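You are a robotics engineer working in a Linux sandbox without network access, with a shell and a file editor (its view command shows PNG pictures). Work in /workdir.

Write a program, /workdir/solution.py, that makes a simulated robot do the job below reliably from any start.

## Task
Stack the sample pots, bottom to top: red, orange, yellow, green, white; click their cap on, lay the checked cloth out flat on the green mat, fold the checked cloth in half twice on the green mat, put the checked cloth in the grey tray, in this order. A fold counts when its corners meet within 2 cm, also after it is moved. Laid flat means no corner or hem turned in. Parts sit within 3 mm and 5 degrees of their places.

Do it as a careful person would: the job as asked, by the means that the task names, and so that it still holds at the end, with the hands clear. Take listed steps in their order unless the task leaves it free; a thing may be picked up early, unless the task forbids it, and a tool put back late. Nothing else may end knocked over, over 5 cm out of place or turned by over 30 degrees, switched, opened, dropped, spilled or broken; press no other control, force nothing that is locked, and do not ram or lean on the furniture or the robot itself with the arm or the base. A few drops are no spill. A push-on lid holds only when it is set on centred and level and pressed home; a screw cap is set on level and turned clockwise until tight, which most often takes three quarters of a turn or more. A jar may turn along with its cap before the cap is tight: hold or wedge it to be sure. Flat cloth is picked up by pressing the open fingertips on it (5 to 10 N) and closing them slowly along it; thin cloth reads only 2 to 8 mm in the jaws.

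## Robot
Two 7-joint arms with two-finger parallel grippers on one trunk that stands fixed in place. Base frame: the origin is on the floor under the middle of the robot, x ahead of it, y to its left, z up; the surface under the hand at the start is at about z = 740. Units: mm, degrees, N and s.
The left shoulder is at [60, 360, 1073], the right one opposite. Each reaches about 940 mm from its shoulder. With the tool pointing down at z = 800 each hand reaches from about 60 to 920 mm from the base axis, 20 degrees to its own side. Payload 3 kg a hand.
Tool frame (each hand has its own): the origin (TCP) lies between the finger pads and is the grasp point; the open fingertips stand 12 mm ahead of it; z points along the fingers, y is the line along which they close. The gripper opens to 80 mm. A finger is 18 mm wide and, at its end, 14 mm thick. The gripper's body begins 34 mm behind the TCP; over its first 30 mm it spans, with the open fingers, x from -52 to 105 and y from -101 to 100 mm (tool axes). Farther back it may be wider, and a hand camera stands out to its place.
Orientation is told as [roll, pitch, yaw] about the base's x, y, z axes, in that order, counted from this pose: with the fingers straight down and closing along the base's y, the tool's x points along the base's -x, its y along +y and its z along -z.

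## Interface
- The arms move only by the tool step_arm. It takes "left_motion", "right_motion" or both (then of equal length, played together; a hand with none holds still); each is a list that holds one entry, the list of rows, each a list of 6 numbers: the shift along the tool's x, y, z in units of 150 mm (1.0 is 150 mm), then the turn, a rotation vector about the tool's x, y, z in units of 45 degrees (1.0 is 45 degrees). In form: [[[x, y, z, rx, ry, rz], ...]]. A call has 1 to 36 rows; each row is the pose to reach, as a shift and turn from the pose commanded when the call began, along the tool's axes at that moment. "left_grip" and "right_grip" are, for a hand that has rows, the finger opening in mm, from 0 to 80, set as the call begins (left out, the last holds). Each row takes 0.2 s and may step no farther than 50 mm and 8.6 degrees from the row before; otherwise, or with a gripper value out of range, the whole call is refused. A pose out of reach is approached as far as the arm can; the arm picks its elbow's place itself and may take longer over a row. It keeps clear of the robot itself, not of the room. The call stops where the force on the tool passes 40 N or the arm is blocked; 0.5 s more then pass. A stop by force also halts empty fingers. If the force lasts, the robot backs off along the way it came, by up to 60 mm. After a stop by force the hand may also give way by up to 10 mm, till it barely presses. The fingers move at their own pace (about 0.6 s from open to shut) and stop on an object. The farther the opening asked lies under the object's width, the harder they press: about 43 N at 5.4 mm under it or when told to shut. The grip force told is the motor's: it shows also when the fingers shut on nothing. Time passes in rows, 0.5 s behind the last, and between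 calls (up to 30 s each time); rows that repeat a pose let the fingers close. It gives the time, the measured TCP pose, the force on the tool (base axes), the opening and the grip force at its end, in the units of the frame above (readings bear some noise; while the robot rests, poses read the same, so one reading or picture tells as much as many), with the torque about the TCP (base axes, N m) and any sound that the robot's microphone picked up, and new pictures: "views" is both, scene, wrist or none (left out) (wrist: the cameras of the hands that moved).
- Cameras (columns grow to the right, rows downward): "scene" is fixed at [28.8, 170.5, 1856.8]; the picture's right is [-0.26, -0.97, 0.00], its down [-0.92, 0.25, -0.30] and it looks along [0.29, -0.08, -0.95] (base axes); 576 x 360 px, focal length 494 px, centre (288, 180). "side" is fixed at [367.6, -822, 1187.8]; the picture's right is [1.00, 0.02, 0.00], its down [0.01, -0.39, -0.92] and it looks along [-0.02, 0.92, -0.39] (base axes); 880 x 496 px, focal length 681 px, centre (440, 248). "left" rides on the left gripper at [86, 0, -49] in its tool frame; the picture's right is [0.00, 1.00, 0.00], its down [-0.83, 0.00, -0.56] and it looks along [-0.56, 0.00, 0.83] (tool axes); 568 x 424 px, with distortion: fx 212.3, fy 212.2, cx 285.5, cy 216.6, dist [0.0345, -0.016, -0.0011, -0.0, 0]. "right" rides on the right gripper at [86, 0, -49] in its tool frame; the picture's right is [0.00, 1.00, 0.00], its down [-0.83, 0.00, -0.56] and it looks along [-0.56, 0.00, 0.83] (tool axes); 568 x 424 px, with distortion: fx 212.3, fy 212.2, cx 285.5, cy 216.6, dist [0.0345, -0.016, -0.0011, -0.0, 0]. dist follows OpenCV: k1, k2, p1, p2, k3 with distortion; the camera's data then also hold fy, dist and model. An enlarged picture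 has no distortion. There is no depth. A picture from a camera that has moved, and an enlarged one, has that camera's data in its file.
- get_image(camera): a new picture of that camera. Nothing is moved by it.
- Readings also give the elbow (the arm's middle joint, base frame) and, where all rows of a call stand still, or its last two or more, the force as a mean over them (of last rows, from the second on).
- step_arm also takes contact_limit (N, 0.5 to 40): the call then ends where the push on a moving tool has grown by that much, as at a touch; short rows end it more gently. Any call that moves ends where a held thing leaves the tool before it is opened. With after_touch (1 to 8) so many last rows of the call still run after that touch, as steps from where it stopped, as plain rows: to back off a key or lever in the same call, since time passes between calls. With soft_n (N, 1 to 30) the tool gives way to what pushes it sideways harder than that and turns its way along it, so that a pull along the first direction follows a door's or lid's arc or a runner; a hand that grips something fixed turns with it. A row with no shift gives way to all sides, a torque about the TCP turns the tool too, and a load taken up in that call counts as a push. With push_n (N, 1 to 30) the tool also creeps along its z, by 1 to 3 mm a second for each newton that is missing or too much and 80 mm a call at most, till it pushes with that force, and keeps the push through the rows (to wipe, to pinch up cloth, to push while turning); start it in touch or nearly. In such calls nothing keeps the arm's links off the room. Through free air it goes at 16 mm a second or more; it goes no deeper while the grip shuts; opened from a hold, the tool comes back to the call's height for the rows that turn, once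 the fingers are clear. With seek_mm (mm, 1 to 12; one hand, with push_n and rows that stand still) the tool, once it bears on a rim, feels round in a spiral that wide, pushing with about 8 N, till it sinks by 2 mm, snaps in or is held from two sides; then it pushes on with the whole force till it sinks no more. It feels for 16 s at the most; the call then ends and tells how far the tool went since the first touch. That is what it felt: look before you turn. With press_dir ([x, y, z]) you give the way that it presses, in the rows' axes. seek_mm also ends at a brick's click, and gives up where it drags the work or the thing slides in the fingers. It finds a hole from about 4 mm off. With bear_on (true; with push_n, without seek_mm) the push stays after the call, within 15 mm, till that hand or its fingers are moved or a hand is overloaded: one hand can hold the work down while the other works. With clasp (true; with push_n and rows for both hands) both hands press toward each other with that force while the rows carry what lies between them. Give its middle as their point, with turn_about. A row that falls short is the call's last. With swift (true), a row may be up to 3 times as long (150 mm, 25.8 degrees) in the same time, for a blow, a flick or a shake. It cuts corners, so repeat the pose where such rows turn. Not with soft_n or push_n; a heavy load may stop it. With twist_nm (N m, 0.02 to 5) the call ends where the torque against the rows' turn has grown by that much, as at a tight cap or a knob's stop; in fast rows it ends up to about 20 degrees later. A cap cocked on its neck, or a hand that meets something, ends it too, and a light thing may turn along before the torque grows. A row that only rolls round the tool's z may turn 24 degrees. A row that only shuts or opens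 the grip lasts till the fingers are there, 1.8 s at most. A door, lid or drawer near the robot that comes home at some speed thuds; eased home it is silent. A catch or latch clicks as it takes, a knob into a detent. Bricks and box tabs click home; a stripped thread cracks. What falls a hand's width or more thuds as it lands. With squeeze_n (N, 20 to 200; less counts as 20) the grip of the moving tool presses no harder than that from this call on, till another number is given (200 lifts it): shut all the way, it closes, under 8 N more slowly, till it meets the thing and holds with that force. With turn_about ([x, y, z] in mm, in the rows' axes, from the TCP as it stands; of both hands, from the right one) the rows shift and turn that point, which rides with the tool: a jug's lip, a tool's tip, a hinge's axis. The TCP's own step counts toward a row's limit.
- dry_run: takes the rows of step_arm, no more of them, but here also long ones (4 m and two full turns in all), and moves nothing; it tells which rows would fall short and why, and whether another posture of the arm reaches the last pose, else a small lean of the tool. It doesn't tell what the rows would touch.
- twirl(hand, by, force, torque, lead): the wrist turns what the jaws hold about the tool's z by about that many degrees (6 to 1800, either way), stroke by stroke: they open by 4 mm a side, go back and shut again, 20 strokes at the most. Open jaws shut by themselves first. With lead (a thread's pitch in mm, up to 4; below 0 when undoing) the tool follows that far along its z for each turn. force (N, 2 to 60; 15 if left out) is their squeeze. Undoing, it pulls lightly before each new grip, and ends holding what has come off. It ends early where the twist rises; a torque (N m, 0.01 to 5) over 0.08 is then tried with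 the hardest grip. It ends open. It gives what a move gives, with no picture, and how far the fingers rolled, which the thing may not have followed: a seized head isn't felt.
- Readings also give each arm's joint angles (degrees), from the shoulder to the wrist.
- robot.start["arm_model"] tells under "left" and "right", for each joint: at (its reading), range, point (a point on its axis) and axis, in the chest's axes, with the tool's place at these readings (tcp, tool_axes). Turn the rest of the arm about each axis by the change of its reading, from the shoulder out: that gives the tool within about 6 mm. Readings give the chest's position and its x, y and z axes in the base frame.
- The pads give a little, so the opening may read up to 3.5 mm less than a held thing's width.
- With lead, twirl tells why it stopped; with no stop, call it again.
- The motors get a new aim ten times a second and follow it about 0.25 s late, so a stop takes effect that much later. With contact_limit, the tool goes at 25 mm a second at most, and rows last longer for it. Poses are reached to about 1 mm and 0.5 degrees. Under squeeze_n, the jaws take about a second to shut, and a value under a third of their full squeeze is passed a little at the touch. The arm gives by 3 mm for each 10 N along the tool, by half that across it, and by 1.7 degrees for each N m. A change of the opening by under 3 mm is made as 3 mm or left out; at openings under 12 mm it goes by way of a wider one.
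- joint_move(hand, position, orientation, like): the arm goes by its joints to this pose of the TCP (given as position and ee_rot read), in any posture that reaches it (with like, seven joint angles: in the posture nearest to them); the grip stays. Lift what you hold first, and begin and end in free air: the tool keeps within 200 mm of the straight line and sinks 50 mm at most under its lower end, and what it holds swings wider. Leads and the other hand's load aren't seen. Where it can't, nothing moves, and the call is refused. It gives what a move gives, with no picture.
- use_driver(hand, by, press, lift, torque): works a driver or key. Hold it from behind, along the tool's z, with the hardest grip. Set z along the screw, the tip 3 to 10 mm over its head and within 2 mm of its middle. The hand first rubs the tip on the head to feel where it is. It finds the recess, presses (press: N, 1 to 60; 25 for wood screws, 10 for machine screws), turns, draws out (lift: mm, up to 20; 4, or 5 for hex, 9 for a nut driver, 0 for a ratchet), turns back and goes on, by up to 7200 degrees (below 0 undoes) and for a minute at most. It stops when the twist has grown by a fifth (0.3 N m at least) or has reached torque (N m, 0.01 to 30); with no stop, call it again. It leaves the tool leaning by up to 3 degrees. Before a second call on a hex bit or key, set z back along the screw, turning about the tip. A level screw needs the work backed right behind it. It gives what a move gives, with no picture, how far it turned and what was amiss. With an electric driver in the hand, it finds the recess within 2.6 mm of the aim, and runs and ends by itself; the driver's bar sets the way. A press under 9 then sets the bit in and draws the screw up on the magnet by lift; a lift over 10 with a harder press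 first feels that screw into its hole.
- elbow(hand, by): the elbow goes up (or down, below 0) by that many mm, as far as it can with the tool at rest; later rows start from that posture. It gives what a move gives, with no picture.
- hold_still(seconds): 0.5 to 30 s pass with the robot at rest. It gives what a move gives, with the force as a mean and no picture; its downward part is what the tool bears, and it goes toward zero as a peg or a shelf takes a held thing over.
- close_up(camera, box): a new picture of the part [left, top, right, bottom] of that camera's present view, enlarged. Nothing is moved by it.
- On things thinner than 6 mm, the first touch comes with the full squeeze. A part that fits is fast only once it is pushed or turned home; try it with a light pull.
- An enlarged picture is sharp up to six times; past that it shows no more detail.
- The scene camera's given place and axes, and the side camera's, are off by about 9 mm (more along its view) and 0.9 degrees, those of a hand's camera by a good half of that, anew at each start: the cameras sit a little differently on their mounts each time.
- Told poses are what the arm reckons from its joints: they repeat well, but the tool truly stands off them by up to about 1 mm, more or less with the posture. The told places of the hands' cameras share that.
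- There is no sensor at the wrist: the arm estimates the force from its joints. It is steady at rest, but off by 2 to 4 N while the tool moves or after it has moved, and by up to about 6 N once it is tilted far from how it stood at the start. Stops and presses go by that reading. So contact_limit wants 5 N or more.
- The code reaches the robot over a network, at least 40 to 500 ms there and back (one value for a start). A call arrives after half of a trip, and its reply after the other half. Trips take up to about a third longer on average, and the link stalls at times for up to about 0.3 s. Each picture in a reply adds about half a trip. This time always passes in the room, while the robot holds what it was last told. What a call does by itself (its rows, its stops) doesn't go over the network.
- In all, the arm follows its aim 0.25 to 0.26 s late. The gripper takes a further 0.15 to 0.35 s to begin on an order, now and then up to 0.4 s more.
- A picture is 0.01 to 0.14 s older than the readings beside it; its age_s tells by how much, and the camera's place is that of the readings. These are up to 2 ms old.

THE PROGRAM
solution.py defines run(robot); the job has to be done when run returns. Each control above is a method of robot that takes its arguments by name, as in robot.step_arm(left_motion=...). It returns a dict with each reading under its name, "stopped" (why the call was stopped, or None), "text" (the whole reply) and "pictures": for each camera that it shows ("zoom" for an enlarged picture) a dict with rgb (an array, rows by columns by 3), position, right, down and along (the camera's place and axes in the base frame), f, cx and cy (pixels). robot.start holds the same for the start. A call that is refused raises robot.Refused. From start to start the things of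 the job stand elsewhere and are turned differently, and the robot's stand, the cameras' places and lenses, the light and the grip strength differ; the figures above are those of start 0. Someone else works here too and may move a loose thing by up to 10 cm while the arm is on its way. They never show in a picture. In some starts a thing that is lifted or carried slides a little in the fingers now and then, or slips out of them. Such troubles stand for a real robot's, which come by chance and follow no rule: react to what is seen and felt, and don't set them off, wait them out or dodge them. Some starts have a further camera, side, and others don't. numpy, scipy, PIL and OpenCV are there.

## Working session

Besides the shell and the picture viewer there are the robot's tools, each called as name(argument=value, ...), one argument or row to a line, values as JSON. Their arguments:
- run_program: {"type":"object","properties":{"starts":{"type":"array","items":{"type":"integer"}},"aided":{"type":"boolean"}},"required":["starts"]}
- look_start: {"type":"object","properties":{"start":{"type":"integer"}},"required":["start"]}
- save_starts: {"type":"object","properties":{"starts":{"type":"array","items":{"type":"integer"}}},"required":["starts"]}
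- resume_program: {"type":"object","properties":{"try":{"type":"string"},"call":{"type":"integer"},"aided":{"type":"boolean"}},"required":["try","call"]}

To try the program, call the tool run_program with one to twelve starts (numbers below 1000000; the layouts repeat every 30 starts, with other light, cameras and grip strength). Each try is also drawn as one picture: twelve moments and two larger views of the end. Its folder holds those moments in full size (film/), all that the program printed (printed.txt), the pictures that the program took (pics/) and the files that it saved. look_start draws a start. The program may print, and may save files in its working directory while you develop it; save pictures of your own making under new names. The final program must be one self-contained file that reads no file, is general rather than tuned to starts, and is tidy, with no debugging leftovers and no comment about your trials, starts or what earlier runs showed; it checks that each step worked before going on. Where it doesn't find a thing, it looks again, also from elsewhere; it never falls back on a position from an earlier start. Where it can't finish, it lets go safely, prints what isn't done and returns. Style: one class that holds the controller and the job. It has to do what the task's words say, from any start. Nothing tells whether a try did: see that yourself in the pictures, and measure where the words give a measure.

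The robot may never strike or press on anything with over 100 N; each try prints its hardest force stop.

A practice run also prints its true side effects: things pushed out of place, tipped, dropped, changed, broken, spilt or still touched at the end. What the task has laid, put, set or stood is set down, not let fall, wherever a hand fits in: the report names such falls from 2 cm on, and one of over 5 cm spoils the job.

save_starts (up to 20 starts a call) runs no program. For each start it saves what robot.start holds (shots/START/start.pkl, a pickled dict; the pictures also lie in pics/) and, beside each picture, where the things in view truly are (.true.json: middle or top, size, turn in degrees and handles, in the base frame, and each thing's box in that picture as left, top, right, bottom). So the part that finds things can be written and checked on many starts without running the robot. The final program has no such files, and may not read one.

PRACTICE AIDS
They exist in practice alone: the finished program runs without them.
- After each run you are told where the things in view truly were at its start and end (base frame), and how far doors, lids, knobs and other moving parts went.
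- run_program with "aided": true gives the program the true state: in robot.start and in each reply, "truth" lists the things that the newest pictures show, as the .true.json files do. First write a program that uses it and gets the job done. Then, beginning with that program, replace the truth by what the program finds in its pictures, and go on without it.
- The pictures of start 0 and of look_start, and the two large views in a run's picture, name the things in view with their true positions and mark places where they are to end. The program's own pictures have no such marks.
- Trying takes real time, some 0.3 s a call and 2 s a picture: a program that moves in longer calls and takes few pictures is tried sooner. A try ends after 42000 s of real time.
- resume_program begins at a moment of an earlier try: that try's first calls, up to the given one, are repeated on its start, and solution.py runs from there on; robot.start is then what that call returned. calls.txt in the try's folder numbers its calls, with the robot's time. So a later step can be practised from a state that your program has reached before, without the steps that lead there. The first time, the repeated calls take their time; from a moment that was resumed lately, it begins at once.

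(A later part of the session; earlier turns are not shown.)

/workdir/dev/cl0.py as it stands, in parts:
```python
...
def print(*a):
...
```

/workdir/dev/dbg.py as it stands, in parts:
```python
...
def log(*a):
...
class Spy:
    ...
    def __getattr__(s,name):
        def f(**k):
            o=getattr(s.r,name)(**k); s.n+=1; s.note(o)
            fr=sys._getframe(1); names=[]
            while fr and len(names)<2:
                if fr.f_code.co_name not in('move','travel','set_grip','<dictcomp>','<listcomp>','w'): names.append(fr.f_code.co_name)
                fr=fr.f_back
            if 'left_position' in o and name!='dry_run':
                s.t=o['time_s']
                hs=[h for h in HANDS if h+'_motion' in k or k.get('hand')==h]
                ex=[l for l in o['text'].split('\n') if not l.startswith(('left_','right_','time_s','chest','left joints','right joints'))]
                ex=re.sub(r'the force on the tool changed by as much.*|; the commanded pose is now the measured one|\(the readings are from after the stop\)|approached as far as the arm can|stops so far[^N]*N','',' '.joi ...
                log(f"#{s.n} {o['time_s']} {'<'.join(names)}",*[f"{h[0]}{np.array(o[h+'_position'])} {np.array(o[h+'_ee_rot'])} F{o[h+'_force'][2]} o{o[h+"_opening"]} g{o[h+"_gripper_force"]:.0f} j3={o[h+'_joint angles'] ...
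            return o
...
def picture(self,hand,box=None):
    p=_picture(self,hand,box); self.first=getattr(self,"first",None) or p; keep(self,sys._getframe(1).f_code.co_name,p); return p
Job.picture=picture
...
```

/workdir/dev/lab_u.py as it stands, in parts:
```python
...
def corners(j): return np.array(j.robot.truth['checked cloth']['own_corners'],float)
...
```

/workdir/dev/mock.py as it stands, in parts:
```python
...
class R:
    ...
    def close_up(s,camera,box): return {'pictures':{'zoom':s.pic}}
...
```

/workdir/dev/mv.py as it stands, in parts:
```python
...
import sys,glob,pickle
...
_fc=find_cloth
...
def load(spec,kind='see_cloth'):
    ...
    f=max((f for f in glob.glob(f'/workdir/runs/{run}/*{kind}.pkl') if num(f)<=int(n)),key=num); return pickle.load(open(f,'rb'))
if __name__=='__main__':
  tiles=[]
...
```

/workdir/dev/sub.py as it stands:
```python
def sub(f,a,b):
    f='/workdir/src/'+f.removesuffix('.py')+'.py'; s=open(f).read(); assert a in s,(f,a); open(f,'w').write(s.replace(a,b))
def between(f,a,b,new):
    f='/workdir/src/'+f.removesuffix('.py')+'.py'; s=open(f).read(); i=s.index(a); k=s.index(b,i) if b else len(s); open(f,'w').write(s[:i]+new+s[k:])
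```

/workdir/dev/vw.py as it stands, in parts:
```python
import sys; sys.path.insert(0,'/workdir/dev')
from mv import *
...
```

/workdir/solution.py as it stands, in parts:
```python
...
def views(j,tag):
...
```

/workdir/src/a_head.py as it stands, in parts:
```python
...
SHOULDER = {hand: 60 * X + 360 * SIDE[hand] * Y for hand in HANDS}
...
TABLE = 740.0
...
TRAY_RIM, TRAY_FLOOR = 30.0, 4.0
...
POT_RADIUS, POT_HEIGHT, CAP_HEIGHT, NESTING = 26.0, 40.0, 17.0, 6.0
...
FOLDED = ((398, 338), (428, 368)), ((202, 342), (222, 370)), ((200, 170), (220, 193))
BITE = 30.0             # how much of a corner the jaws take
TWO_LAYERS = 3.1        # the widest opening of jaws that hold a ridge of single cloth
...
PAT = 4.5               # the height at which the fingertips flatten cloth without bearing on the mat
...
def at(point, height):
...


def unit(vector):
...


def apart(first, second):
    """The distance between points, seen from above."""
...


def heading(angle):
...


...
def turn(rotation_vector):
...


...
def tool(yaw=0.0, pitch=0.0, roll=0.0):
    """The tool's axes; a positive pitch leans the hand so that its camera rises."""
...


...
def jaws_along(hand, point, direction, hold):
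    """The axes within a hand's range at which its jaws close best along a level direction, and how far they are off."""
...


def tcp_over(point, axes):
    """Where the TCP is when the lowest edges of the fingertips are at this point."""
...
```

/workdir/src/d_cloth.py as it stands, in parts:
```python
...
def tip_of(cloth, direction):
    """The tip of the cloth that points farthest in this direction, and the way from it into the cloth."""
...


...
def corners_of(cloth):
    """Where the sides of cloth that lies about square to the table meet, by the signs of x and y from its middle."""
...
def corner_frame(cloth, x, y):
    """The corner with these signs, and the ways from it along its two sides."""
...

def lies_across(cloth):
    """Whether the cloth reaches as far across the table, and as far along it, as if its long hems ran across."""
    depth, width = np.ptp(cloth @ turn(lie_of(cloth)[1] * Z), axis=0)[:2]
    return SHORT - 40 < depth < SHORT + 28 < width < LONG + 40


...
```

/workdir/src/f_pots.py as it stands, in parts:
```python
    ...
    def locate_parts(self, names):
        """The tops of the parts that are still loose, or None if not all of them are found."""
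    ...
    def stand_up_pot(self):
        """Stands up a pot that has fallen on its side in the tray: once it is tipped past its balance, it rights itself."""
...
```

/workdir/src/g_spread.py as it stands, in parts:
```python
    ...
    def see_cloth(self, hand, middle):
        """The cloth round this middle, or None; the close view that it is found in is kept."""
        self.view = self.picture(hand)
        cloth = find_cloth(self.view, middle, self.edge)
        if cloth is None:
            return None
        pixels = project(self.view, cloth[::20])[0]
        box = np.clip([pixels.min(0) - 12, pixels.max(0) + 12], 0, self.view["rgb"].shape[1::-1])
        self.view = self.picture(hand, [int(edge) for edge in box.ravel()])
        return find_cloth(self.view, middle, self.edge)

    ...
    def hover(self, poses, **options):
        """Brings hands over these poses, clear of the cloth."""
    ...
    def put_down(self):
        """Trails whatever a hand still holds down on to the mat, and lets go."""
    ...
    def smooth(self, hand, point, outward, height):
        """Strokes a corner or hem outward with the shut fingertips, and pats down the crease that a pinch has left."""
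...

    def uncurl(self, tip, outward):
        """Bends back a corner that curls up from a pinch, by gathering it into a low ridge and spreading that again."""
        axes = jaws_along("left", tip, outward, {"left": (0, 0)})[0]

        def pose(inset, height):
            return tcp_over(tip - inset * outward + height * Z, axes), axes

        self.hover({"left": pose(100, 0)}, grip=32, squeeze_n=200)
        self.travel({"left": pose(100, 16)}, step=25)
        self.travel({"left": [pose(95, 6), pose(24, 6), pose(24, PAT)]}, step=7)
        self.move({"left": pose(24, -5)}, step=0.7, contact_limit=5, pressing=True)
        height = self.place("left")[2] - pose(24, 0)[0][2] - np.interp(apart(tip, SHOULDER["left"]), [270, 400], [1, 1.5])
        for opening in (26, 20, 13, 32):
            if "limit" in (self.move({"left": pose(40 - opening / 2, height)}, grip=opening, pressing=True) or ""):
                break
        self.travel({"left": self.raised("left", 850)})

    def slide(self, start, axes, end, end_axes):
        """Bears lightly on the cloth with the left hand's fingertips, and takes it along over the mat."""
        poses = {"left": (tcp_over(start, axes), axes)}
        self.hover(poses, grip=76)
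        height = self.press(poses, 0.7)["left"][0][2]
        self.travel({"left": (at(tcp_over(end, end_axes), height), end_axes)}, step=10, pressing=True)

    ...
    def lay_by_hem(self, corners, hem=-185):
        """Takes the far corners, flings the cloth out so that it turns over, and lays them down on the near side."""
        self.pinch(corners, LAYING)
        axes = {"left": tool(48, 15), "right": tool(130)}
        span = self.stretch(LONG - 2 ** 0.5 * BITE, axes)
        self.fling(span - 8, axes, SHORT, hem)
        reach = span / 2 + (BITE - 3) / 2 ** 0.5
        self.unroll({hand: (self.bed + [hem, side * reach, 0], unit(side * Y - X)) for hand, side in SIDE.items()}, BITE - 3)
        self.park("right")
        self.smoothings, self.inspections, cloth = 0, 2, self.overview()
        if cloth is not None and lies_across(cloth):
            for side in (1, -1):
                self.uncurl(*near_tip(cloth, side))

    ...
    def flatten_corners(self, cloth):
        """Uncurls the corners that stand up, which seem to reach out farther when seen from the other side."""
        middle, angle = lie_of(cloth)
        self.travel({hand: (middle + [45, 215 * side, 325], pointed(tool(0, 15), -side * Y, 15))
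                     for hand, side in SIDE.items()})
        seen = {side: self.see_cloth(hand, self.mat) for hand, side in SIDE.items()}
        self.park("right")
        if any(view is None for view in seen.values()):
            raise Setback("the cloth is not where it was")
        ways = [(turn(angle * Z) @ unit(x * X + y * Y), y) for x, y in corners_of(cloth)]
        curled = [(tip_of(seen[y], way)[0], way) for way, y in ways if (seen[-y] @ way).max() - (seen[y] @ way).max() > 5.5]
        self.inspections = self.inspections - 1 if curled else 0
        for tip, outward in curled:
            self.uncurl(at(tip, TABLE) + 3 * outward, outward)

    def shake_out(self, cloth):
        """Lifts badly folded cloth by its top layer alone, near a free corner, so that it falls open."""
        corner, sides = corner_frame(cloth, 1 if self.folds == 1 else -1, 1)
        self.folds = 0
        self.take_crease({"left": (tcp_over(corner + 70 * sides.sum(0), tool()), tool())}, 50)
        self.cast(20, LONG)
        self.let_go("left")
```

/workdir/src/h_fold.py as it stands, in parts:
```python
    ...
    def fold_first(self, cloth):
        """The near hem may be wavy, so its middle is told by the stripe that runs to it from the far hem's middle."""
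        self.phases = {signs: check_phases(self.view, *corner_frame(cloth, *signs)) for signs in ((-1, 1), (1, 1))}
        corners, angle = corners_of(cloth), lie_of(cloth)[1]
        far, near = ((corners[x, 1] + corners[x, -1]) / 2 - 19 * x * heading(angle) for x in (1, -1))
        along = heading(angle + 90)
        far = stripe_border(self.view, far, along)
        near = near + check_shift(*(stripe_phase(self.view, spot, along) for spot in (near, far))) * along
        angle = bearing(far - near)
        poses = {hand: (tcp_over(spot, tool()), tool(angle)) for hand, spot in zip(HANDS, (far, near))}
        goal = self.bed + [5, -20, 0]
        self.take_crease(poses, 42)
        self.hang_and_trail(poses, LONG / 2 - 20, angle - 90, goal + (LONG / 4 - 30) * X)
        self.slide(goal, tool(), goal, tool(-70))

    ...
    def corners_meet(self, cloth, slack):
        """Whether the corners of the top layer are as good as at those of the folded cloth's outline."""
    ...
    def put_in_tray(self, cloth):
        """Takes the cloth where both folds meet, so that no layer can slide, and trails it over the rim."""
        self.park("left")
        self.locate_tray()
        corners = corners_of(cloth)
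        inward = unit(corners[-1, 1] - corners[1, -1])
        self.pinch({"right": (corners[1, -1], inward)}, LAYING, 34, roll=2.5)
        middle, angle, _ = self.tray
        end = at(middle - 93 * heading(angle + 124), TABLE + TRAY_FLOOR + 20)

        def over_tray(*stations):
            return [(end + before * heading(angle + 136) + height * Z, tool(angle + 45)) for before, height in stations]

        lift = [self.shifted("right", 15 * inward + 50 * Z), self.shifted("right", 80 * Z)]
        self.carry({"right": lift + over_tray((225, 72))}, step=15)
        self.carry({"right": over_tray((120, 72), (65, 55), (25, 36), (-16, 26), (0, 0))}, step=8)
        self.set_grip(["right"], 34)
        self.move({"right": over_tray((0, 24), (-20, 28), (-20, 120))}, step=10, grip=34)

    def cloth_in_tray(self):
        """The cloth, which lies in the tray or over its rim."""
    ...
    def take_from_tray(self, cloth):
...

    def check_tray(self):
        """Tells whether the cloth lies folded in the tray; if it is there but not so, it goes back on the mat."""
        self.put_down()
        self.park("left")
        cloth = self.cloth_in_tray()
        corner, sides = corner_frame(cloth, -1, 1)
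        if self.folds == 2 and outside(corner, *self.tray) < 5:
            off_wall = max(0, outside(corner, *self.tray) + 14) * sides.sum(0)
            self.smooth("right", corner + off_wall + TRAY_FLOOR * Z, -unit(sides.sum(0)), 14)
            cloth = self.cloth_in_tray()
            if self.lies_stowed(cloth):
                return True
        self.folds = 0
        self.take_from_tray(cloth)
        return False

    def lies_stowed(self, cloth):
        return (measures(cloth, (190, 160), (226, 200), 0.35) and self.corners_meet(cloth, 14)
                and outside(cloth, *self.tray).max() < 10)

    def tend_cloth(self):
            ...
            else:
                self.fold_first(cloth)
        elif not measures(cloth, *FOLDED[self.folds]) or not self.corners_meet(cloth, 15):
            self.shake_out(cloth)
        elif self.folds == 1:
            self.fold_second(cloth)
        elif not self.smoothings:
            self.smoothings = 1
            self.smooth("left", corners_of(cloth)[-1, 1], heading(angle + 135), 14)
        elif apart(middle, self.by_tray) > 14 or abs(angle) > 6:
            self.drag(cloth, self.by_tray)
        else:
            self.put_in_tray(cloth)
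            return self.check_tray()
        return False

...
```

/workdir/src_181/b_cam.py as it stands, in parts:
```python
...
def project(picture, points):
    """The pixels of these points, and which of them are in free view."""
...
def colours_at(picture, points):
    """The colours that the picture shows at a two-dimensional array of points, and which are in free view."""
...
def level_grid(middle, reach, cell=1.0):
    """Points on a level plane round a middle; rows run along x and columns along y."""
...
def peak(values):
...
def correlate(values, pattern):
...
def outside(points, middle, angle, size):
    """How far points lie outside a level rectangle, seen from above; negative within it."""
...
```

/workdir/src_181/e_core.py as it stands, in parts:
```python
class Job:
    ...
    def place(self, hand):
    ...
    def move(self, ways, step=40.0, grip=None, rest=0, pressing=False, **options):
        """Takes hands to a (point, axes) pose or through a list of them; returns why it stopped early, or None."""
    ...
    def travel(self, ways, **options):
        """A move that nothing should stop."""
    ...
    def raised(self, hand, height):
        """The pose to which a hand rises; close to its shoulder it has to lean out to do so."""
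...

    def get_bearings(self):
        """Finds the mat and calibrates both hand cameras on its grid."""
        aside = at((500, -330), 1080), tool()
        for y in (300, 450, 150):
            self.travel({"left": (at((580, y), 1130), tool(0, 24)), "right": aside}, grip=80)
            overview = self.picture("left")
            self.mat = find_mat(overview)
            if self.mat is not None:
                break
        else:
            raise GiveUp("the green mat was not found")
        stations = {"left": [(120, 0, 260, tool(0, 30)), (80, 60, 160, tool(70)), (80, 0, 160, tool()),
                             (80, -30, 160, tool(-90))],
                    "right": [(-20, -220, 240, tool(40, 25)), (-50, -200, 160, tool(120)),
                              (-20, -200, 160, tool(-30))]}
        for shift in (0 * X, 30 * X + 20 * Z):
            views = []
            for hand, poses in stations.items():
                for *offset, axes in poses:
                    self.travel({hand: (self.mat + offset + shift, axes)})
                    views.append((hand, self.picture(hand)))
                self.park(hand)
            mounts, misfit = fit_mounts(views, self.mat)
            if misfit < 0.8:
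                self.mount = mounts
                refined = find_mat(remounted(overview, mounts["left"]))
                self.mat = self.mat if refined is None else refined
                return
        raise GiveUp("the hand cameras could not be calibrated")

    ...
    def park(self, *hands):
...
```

View /workdir/pics/m.png

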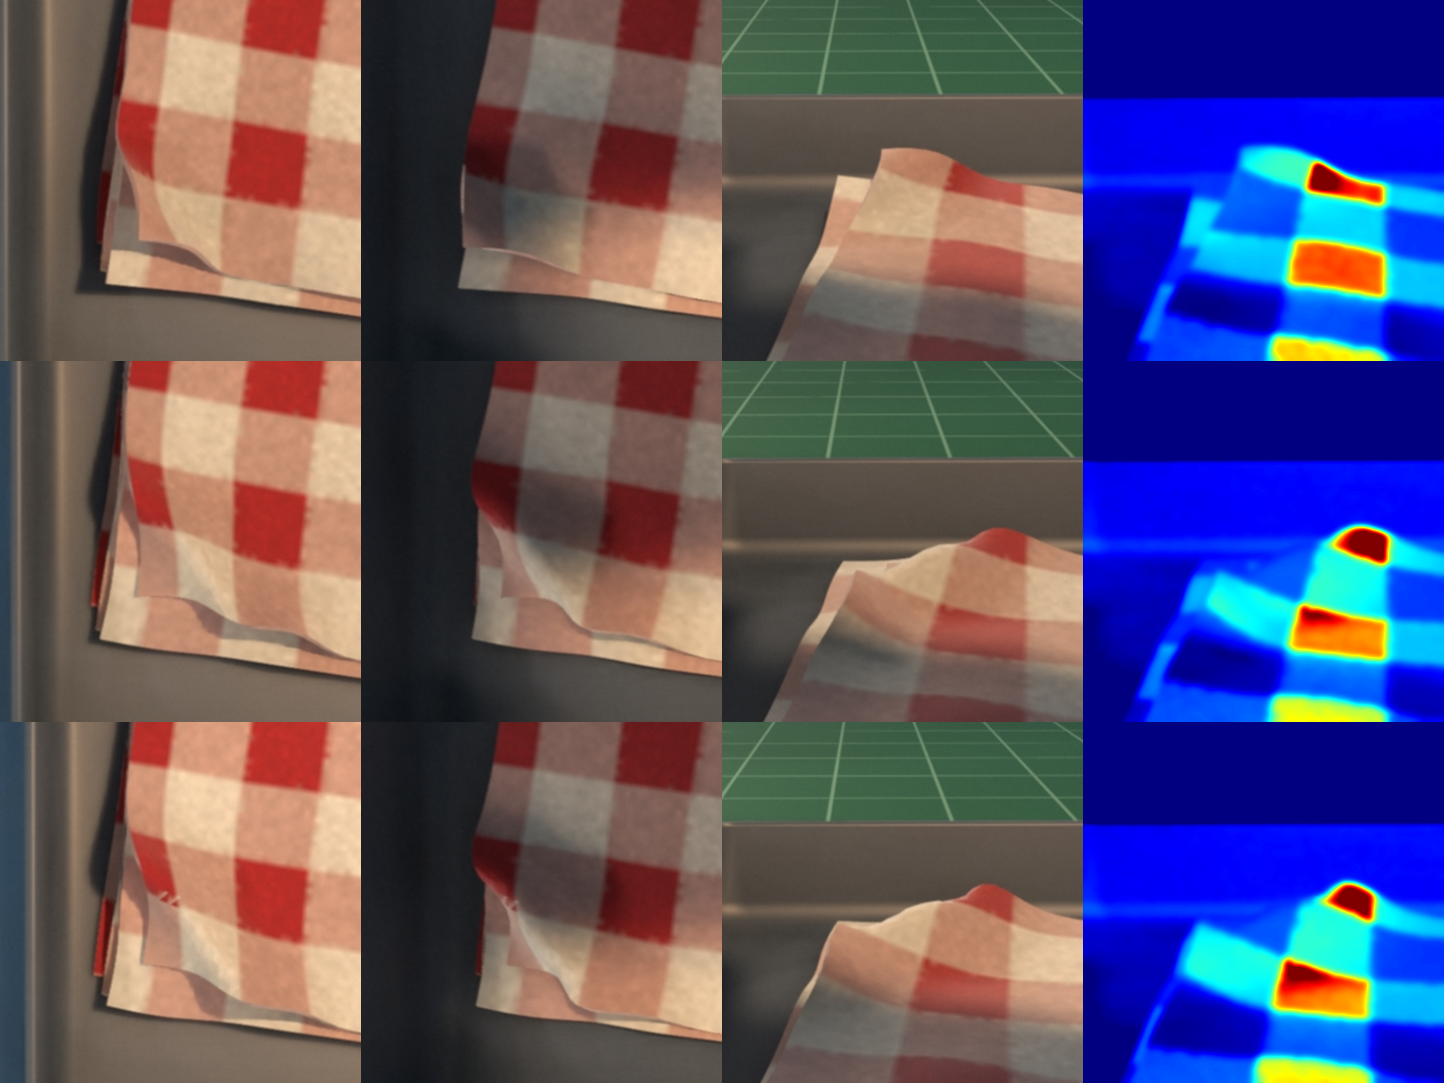

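```bash
cd /workdir && python3 - <<'E'
exec(open('dev/sub.py').read())
between('g_spread','    def uncurl','    def slide','''    def uncurl(self, hand, tip, outward, depth=1.5):
        """Bends back a corner that curls up from a pinch, by gathering it into a low ridge and spreading that again."""
        axes = jaws_along(hand, tip, outward, {hand: (0, 0)})[0]

        def pose(inset, height):
            return tcp_over(tip - inset * outward + height * Z, axes), axes

        self.hover({hand: pose(100, 0)}, grip=32, squeeze_n=200)
        self.travel({hand: pose(100, 16)}, step=25)
        self.travel({hand: [pose(95, 6), pose(24, 6), pose(24, PAT)]}, step=7)
        self.move({hand: pose(24, -5)}, step=0.7, contact_limit=5, pressing=True)
        softness = np.interp(apart(tip, SHOULDER[hand]), [270, 400], [0.65, 1])
        height = self.place(hand)[2] - pose(24, 0)[0][2] - depth * softness
        for opening in (26, 20, 13, 32):
            if "limit" in (self.move({hand: pose(40 - opening / 2, height)}, grip=opening, pressing=True) or ""):
                break
        self.travel({hand: self.raised(hand, 850)})

''')
sub('g_spread','self.uncurl(*near_tip','self.uncurl("left", *near_tip')
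between('g_spread','''        ways = [(turn(angle * Z) @ unit''','    def shake_out','''        curled = []
        for x, y in corners_of(cloth):
            outward = turn(angle * Z) @ unit(x * X + y * Y)
            if (seen[-y] @ outward).max() - (seen[y] @ outward).max() > (3.8 if (x, y) == TOP_CORNER else 5.5):
                curled.append((at(tip_of(seen[y], outward)[0], TABLE) + 3 * outward, outward))
        self.inspections = self.inspections - 1 if curled else 0
        for tip, outward in curled:
            self.uncurl("left", tip, outward)

''')
sub('a_head','BITE = 30.0 ','''TOP_CORNER = -1, 1      # the near left corner, which ends on top of the other three
BITE = 30.0 ''')
sub('d_cloth','def lies_across','''def upright_grid(corner):
    """Points on the upright plane through the top corner of folded cloth; rows run up and columns along x."""
    return corner + [-4, -6, 12] + level_grid(0 * Z, (12, 21)) @ [Z, X, Y]


def corner_height(picture, corner):
    """How high up the cloth at this corner is brighter than the tray's wall beside it."""
    light = np.log(colours_at(picture, upright_grid(corner))[0][..., 0] + 6.0)
    covered = light[:, 20:].max(1) > np.median(light[:, :14], axis=1) + 0.3
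    return np.argmin([*ndimage.maximum_filter1d(covered, 3), False]) - 2


def lies_across''')
between('h_fold','    def check_tray','    def lies_stowed','''    def corner_stands_up(self, corner):
        """Looks at the top corner in the tray from low down."""
        self.travel({"right": [(corner + [10, -130, height], tool(90, -35)) for height in (200, 90)]}, step=25)
        return corner_height(self.close_up("right", self.picture("right"), upright_grid(corner)), corner) > 14

    def settle_in_tray(self, cloth):
        """Smooths the top corner, and uncurls it if the fold has leeway for that; tells whether all then lies well."""
        corner, sides = corner_frame(cloth, *TOP_CORNER)
        corner, outward = corner + TRAY_FLOOR * Z, -unit(sides.sum(0))
        if outside(corner, *self.tray) > 5:
            return False
        self.smooth("right", corner + max(0, outside(corner, *self.tray) + 14) * sides.sum(0), outward, 14)
        cloth = self.cloth_in_tray()
        if not self.lies_stowed(cloth):
            return False
        if not self.corner_stands_up(corner):
            return True
        if not self.corners_meet(cloth, 9) or outside(corner, *self.tray) > -14:
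            return False
        self.uncurl("right", corner - 8 * outward + 7 * Z, outward, depth=0.6)
        return self.lies_stowed(self.cloth_in_tray()) and not self.corner_stands_up(corner)

    def check_tray(self):
        """Tells whether the cloth lies folded in the tray; if it is there but not so, it goes back on the mat."""
        self.put_down()
        self.park("left")
        if self.folds == 2 and self.settle_in_tray(self.cloth_in_tray()):
            return True
        self.folds = 0
        self.take_from_tray(self.cloth_in_tray())
        return False

''')
sub('h_fold','for signs in ((-1, 1), (1, 1))}','for signs in (TOP_CORNER, (1, 1))}')
sub('h_fold','corners_of(cloth)[-1, 1], heading','corners_of(cloth)[TOP_CORNER], heading')
sub('h_fold','unit(corners[-1, 1] - corners[1, -1])','unit(corners[TOP_CORNER] - corners[1, -1])')
sub('e_core','    def get_bearings','''    def close_up(self, hand, picture, points):
        """An enlarged picture of the part of this one that shows these points."""
        pixels = project(picture, points)[0].reshape(-1, 2)
        box = np.clip([pixels.min(0) - 12, pixels.max(0) + 12], 0, picture["rgb"].shape[1::-1])
        return self.picture(hand, [int(edge) for edge in box.ravel()])

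    def get_bearings''')
between('g_spread','''        pixels = project(self.view, cloth[::20])[0]''','        return find_cloth','''        self.view = self.close_up(hand, self.view, cloth[::20])
''')
E
sed -i 's/keep(self,sys._getframe(1).f_code.co_name,p)/keep(self,[n for n in (sys._getframe(k).f_code.co_name for k in (1,2)) if n!="close_up"][0],p)/' dev/dbg.py
cat > dev/tp.py <<'E'
import sys,time; sys.path.insert(0,'/workdir/dev')
from mv import *
np.set_printoptions(precision=2,suppress=True)
for f in sorted(glob.glob('/workdir/runs/182*/*views.pkl')):
    o=pickle.load(open(f,'rb'))[0]
    if isinstance(o,tuple): print(corner_height(o[1]['low'],o[0]))
def ft(picture,middle,reach,cell=2):
    grid = level_grid(middle + 1.75 * POT_RADIUS * Z, (reach+30,reach+30), cell)
    rgb,seen=colours_at(picture, grid)
    light = np.log(rgb + 6.0) - np.log(cv2.medianBlur(rgb,51)+6.0)
    warm=light[...,:2].max(-1)
    bright = np.clip(warm.clip(0)+(warm-light[...,2]).clip(0),0,0.7)*seen
    best, clearest = None, -1
    for angle in range(0, 360, 4):
        def mean_in(x, y, *size):
            within = np.clip(0.5-outside(level_grid(0 * Z, (42, 42),cell) @ turn(angle * Z), x * X + y * Y, 0, np.array(size))/cell,0,1)
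            return correlate(bright, within / within.sum())
        ground = np.max([mean_in(-5, 0, 6, 46), mean_in(4, 33, 7, 10), mean_in(4, -33, 7, 10)], axis=0)
        match = np.min([mean_in(4, y, 7, 16) for y in (-16,0,16)],axis=0) - ground + 0.3 * (mean_in(22, 0, 20, 36) - ground)
        if match.max() > clearest: best, clearest,pk = (grid[peak(match)], angle), match.max(),peak(match)
    a=rgb[...,::-1].copy(); cv2.arrowedLine(a,(int(pk[1]),int(pk[0])),(int(pk[1]+20*heading(best[1])[1]),int(pk[0]+20*heading(best[1])[0])),(255,0,255),1)
    t=cv2.resize(np.hstack([a[::-1,::-1],np.dstack([(bright[::-1,::-1]*360).astype(np.uint8)]*3)]),(380,190)); cv2.putText(t,'%.2f'%clearest,(195,14),0,.5,(0,255,255))
    return best,clearest,t
if __name__=='__main__':
  T=[]
  F=[f for r in '152_start128 153_start138 154_start138 173_start286 181_start21'.split() for f in sorted(glob.glob(f'/workdir/runs/{r}/*stand_up_pot.pkl'))[::2]]
  F+=[f'/workdir/runs/181_start22/{n}_locate_parts.pkl' for n in (115,117,119,121,123)]+[sorted(glob.glob(f'/workdir/runs/181_start{s}/*locate_parts.pkl'))[0] for s in (20,23,25,27,28)]
  for f in F[:20]:
    p,_,mat,_=pickle.load(open(f,'rb')); t0=time.time(); b,c,t=ft(p,at(p['position'],740),140); T.append(t); print(f[14:],b,round(c,2),round(time.time()-t0,1))
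  cv2.imwrite('/workdir/pics/m.png',np.vstack([np.hstack(T[i:i+4]) for i in range(0,len(T)//4*4,4)]))
E
python3 dev/tp.py
```

```text
18
6
9
152_start128/014_stand_up_pot.pkl (array([ 508.18, -155.74,  785.5 ]), 88) 0.69 1.1
152_start128/018_stand_up_pot.pkl (array([ 508.18, -153.84,  785.5 ]), 84) 0.71 1.1
153_start138/014_stand_up_pot.pkl (array([ 672.85, -290.03,  785.5 ]), 180) 0.51 1.1
153_start138/018_stand_up_pot.pkl (array([ 751.24, -189.53,  785.5 ]), 276) 0.81 1.2
154_start138/014_stand_up_pot.pkl (array([ 673.95, -289.15,  785.5 ]), 180) 0.51 1.2
154_start138/033_stand_up_pot.pkl (array([ 674.95, -168.85,  785.5 ]), 192) 0.7 1.2
154_start138/056_stand_up_pot.pkl (array([ 573.04, -141.65,  785.5 ]), 212) 0.81 1.2
173_start286/071_stand_up_pot.pkl (array([ 569.35, -167.53,  785.5 ]), 84) 0.57 1.1
181_start21/137_stand_up_pot.pkl (array([ 611.53, -267.97,  785.5 ]), 92) 0.5 1.1
181_start21/155_stand_up_pot.pkl (array([ 598.63, -267.88,  785.5 ]), 92) 0.52 1.1
181_start22/115_locate_parts.pkl (array([414.4 , -37.87, 785.5 ]), 272) 0.68 1.0
181_start22/117_locate_parts.pkl (array([452.7 , -12.27, 785.5 ]), 264) 0.38 1.1
181_start22/119_locate_parts.pkl (array([458.1 , 204.33, 785.5 ]), 80) 0.78 1.1
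181_start22/121_locate_parts.pkl (array([300.11, -21.57, 785.5 ]), 272) 0.8 1.1
181_start22/123_locate_parts.pkl (array([ 755.  , -220.27,  785.5 ]), 176) 0.65 1.1
181_start20/022_locate_parts.pkl (array([377.24, -50.7 , 785.5 ]), 216) 0.68 1.0
181_start23/022_locate_parts.pkl (array([283.43, -69.64, 785.5 ]), 72) 0.69 1.0
181_start25/022_locate_parts.pkl (array([ 315.98, -293.28,  785.5 ]), 268) 0.67 1.1
181_start27/022_locate_parts.pkl (array([ 321.43, -197.5 ,  785.5 ]), 268) 0.72 1.2
181_start28/022_locate_parts.pkl (array([380.54, -26.36, 785.5 ]), 20) 0.7 1.1
```

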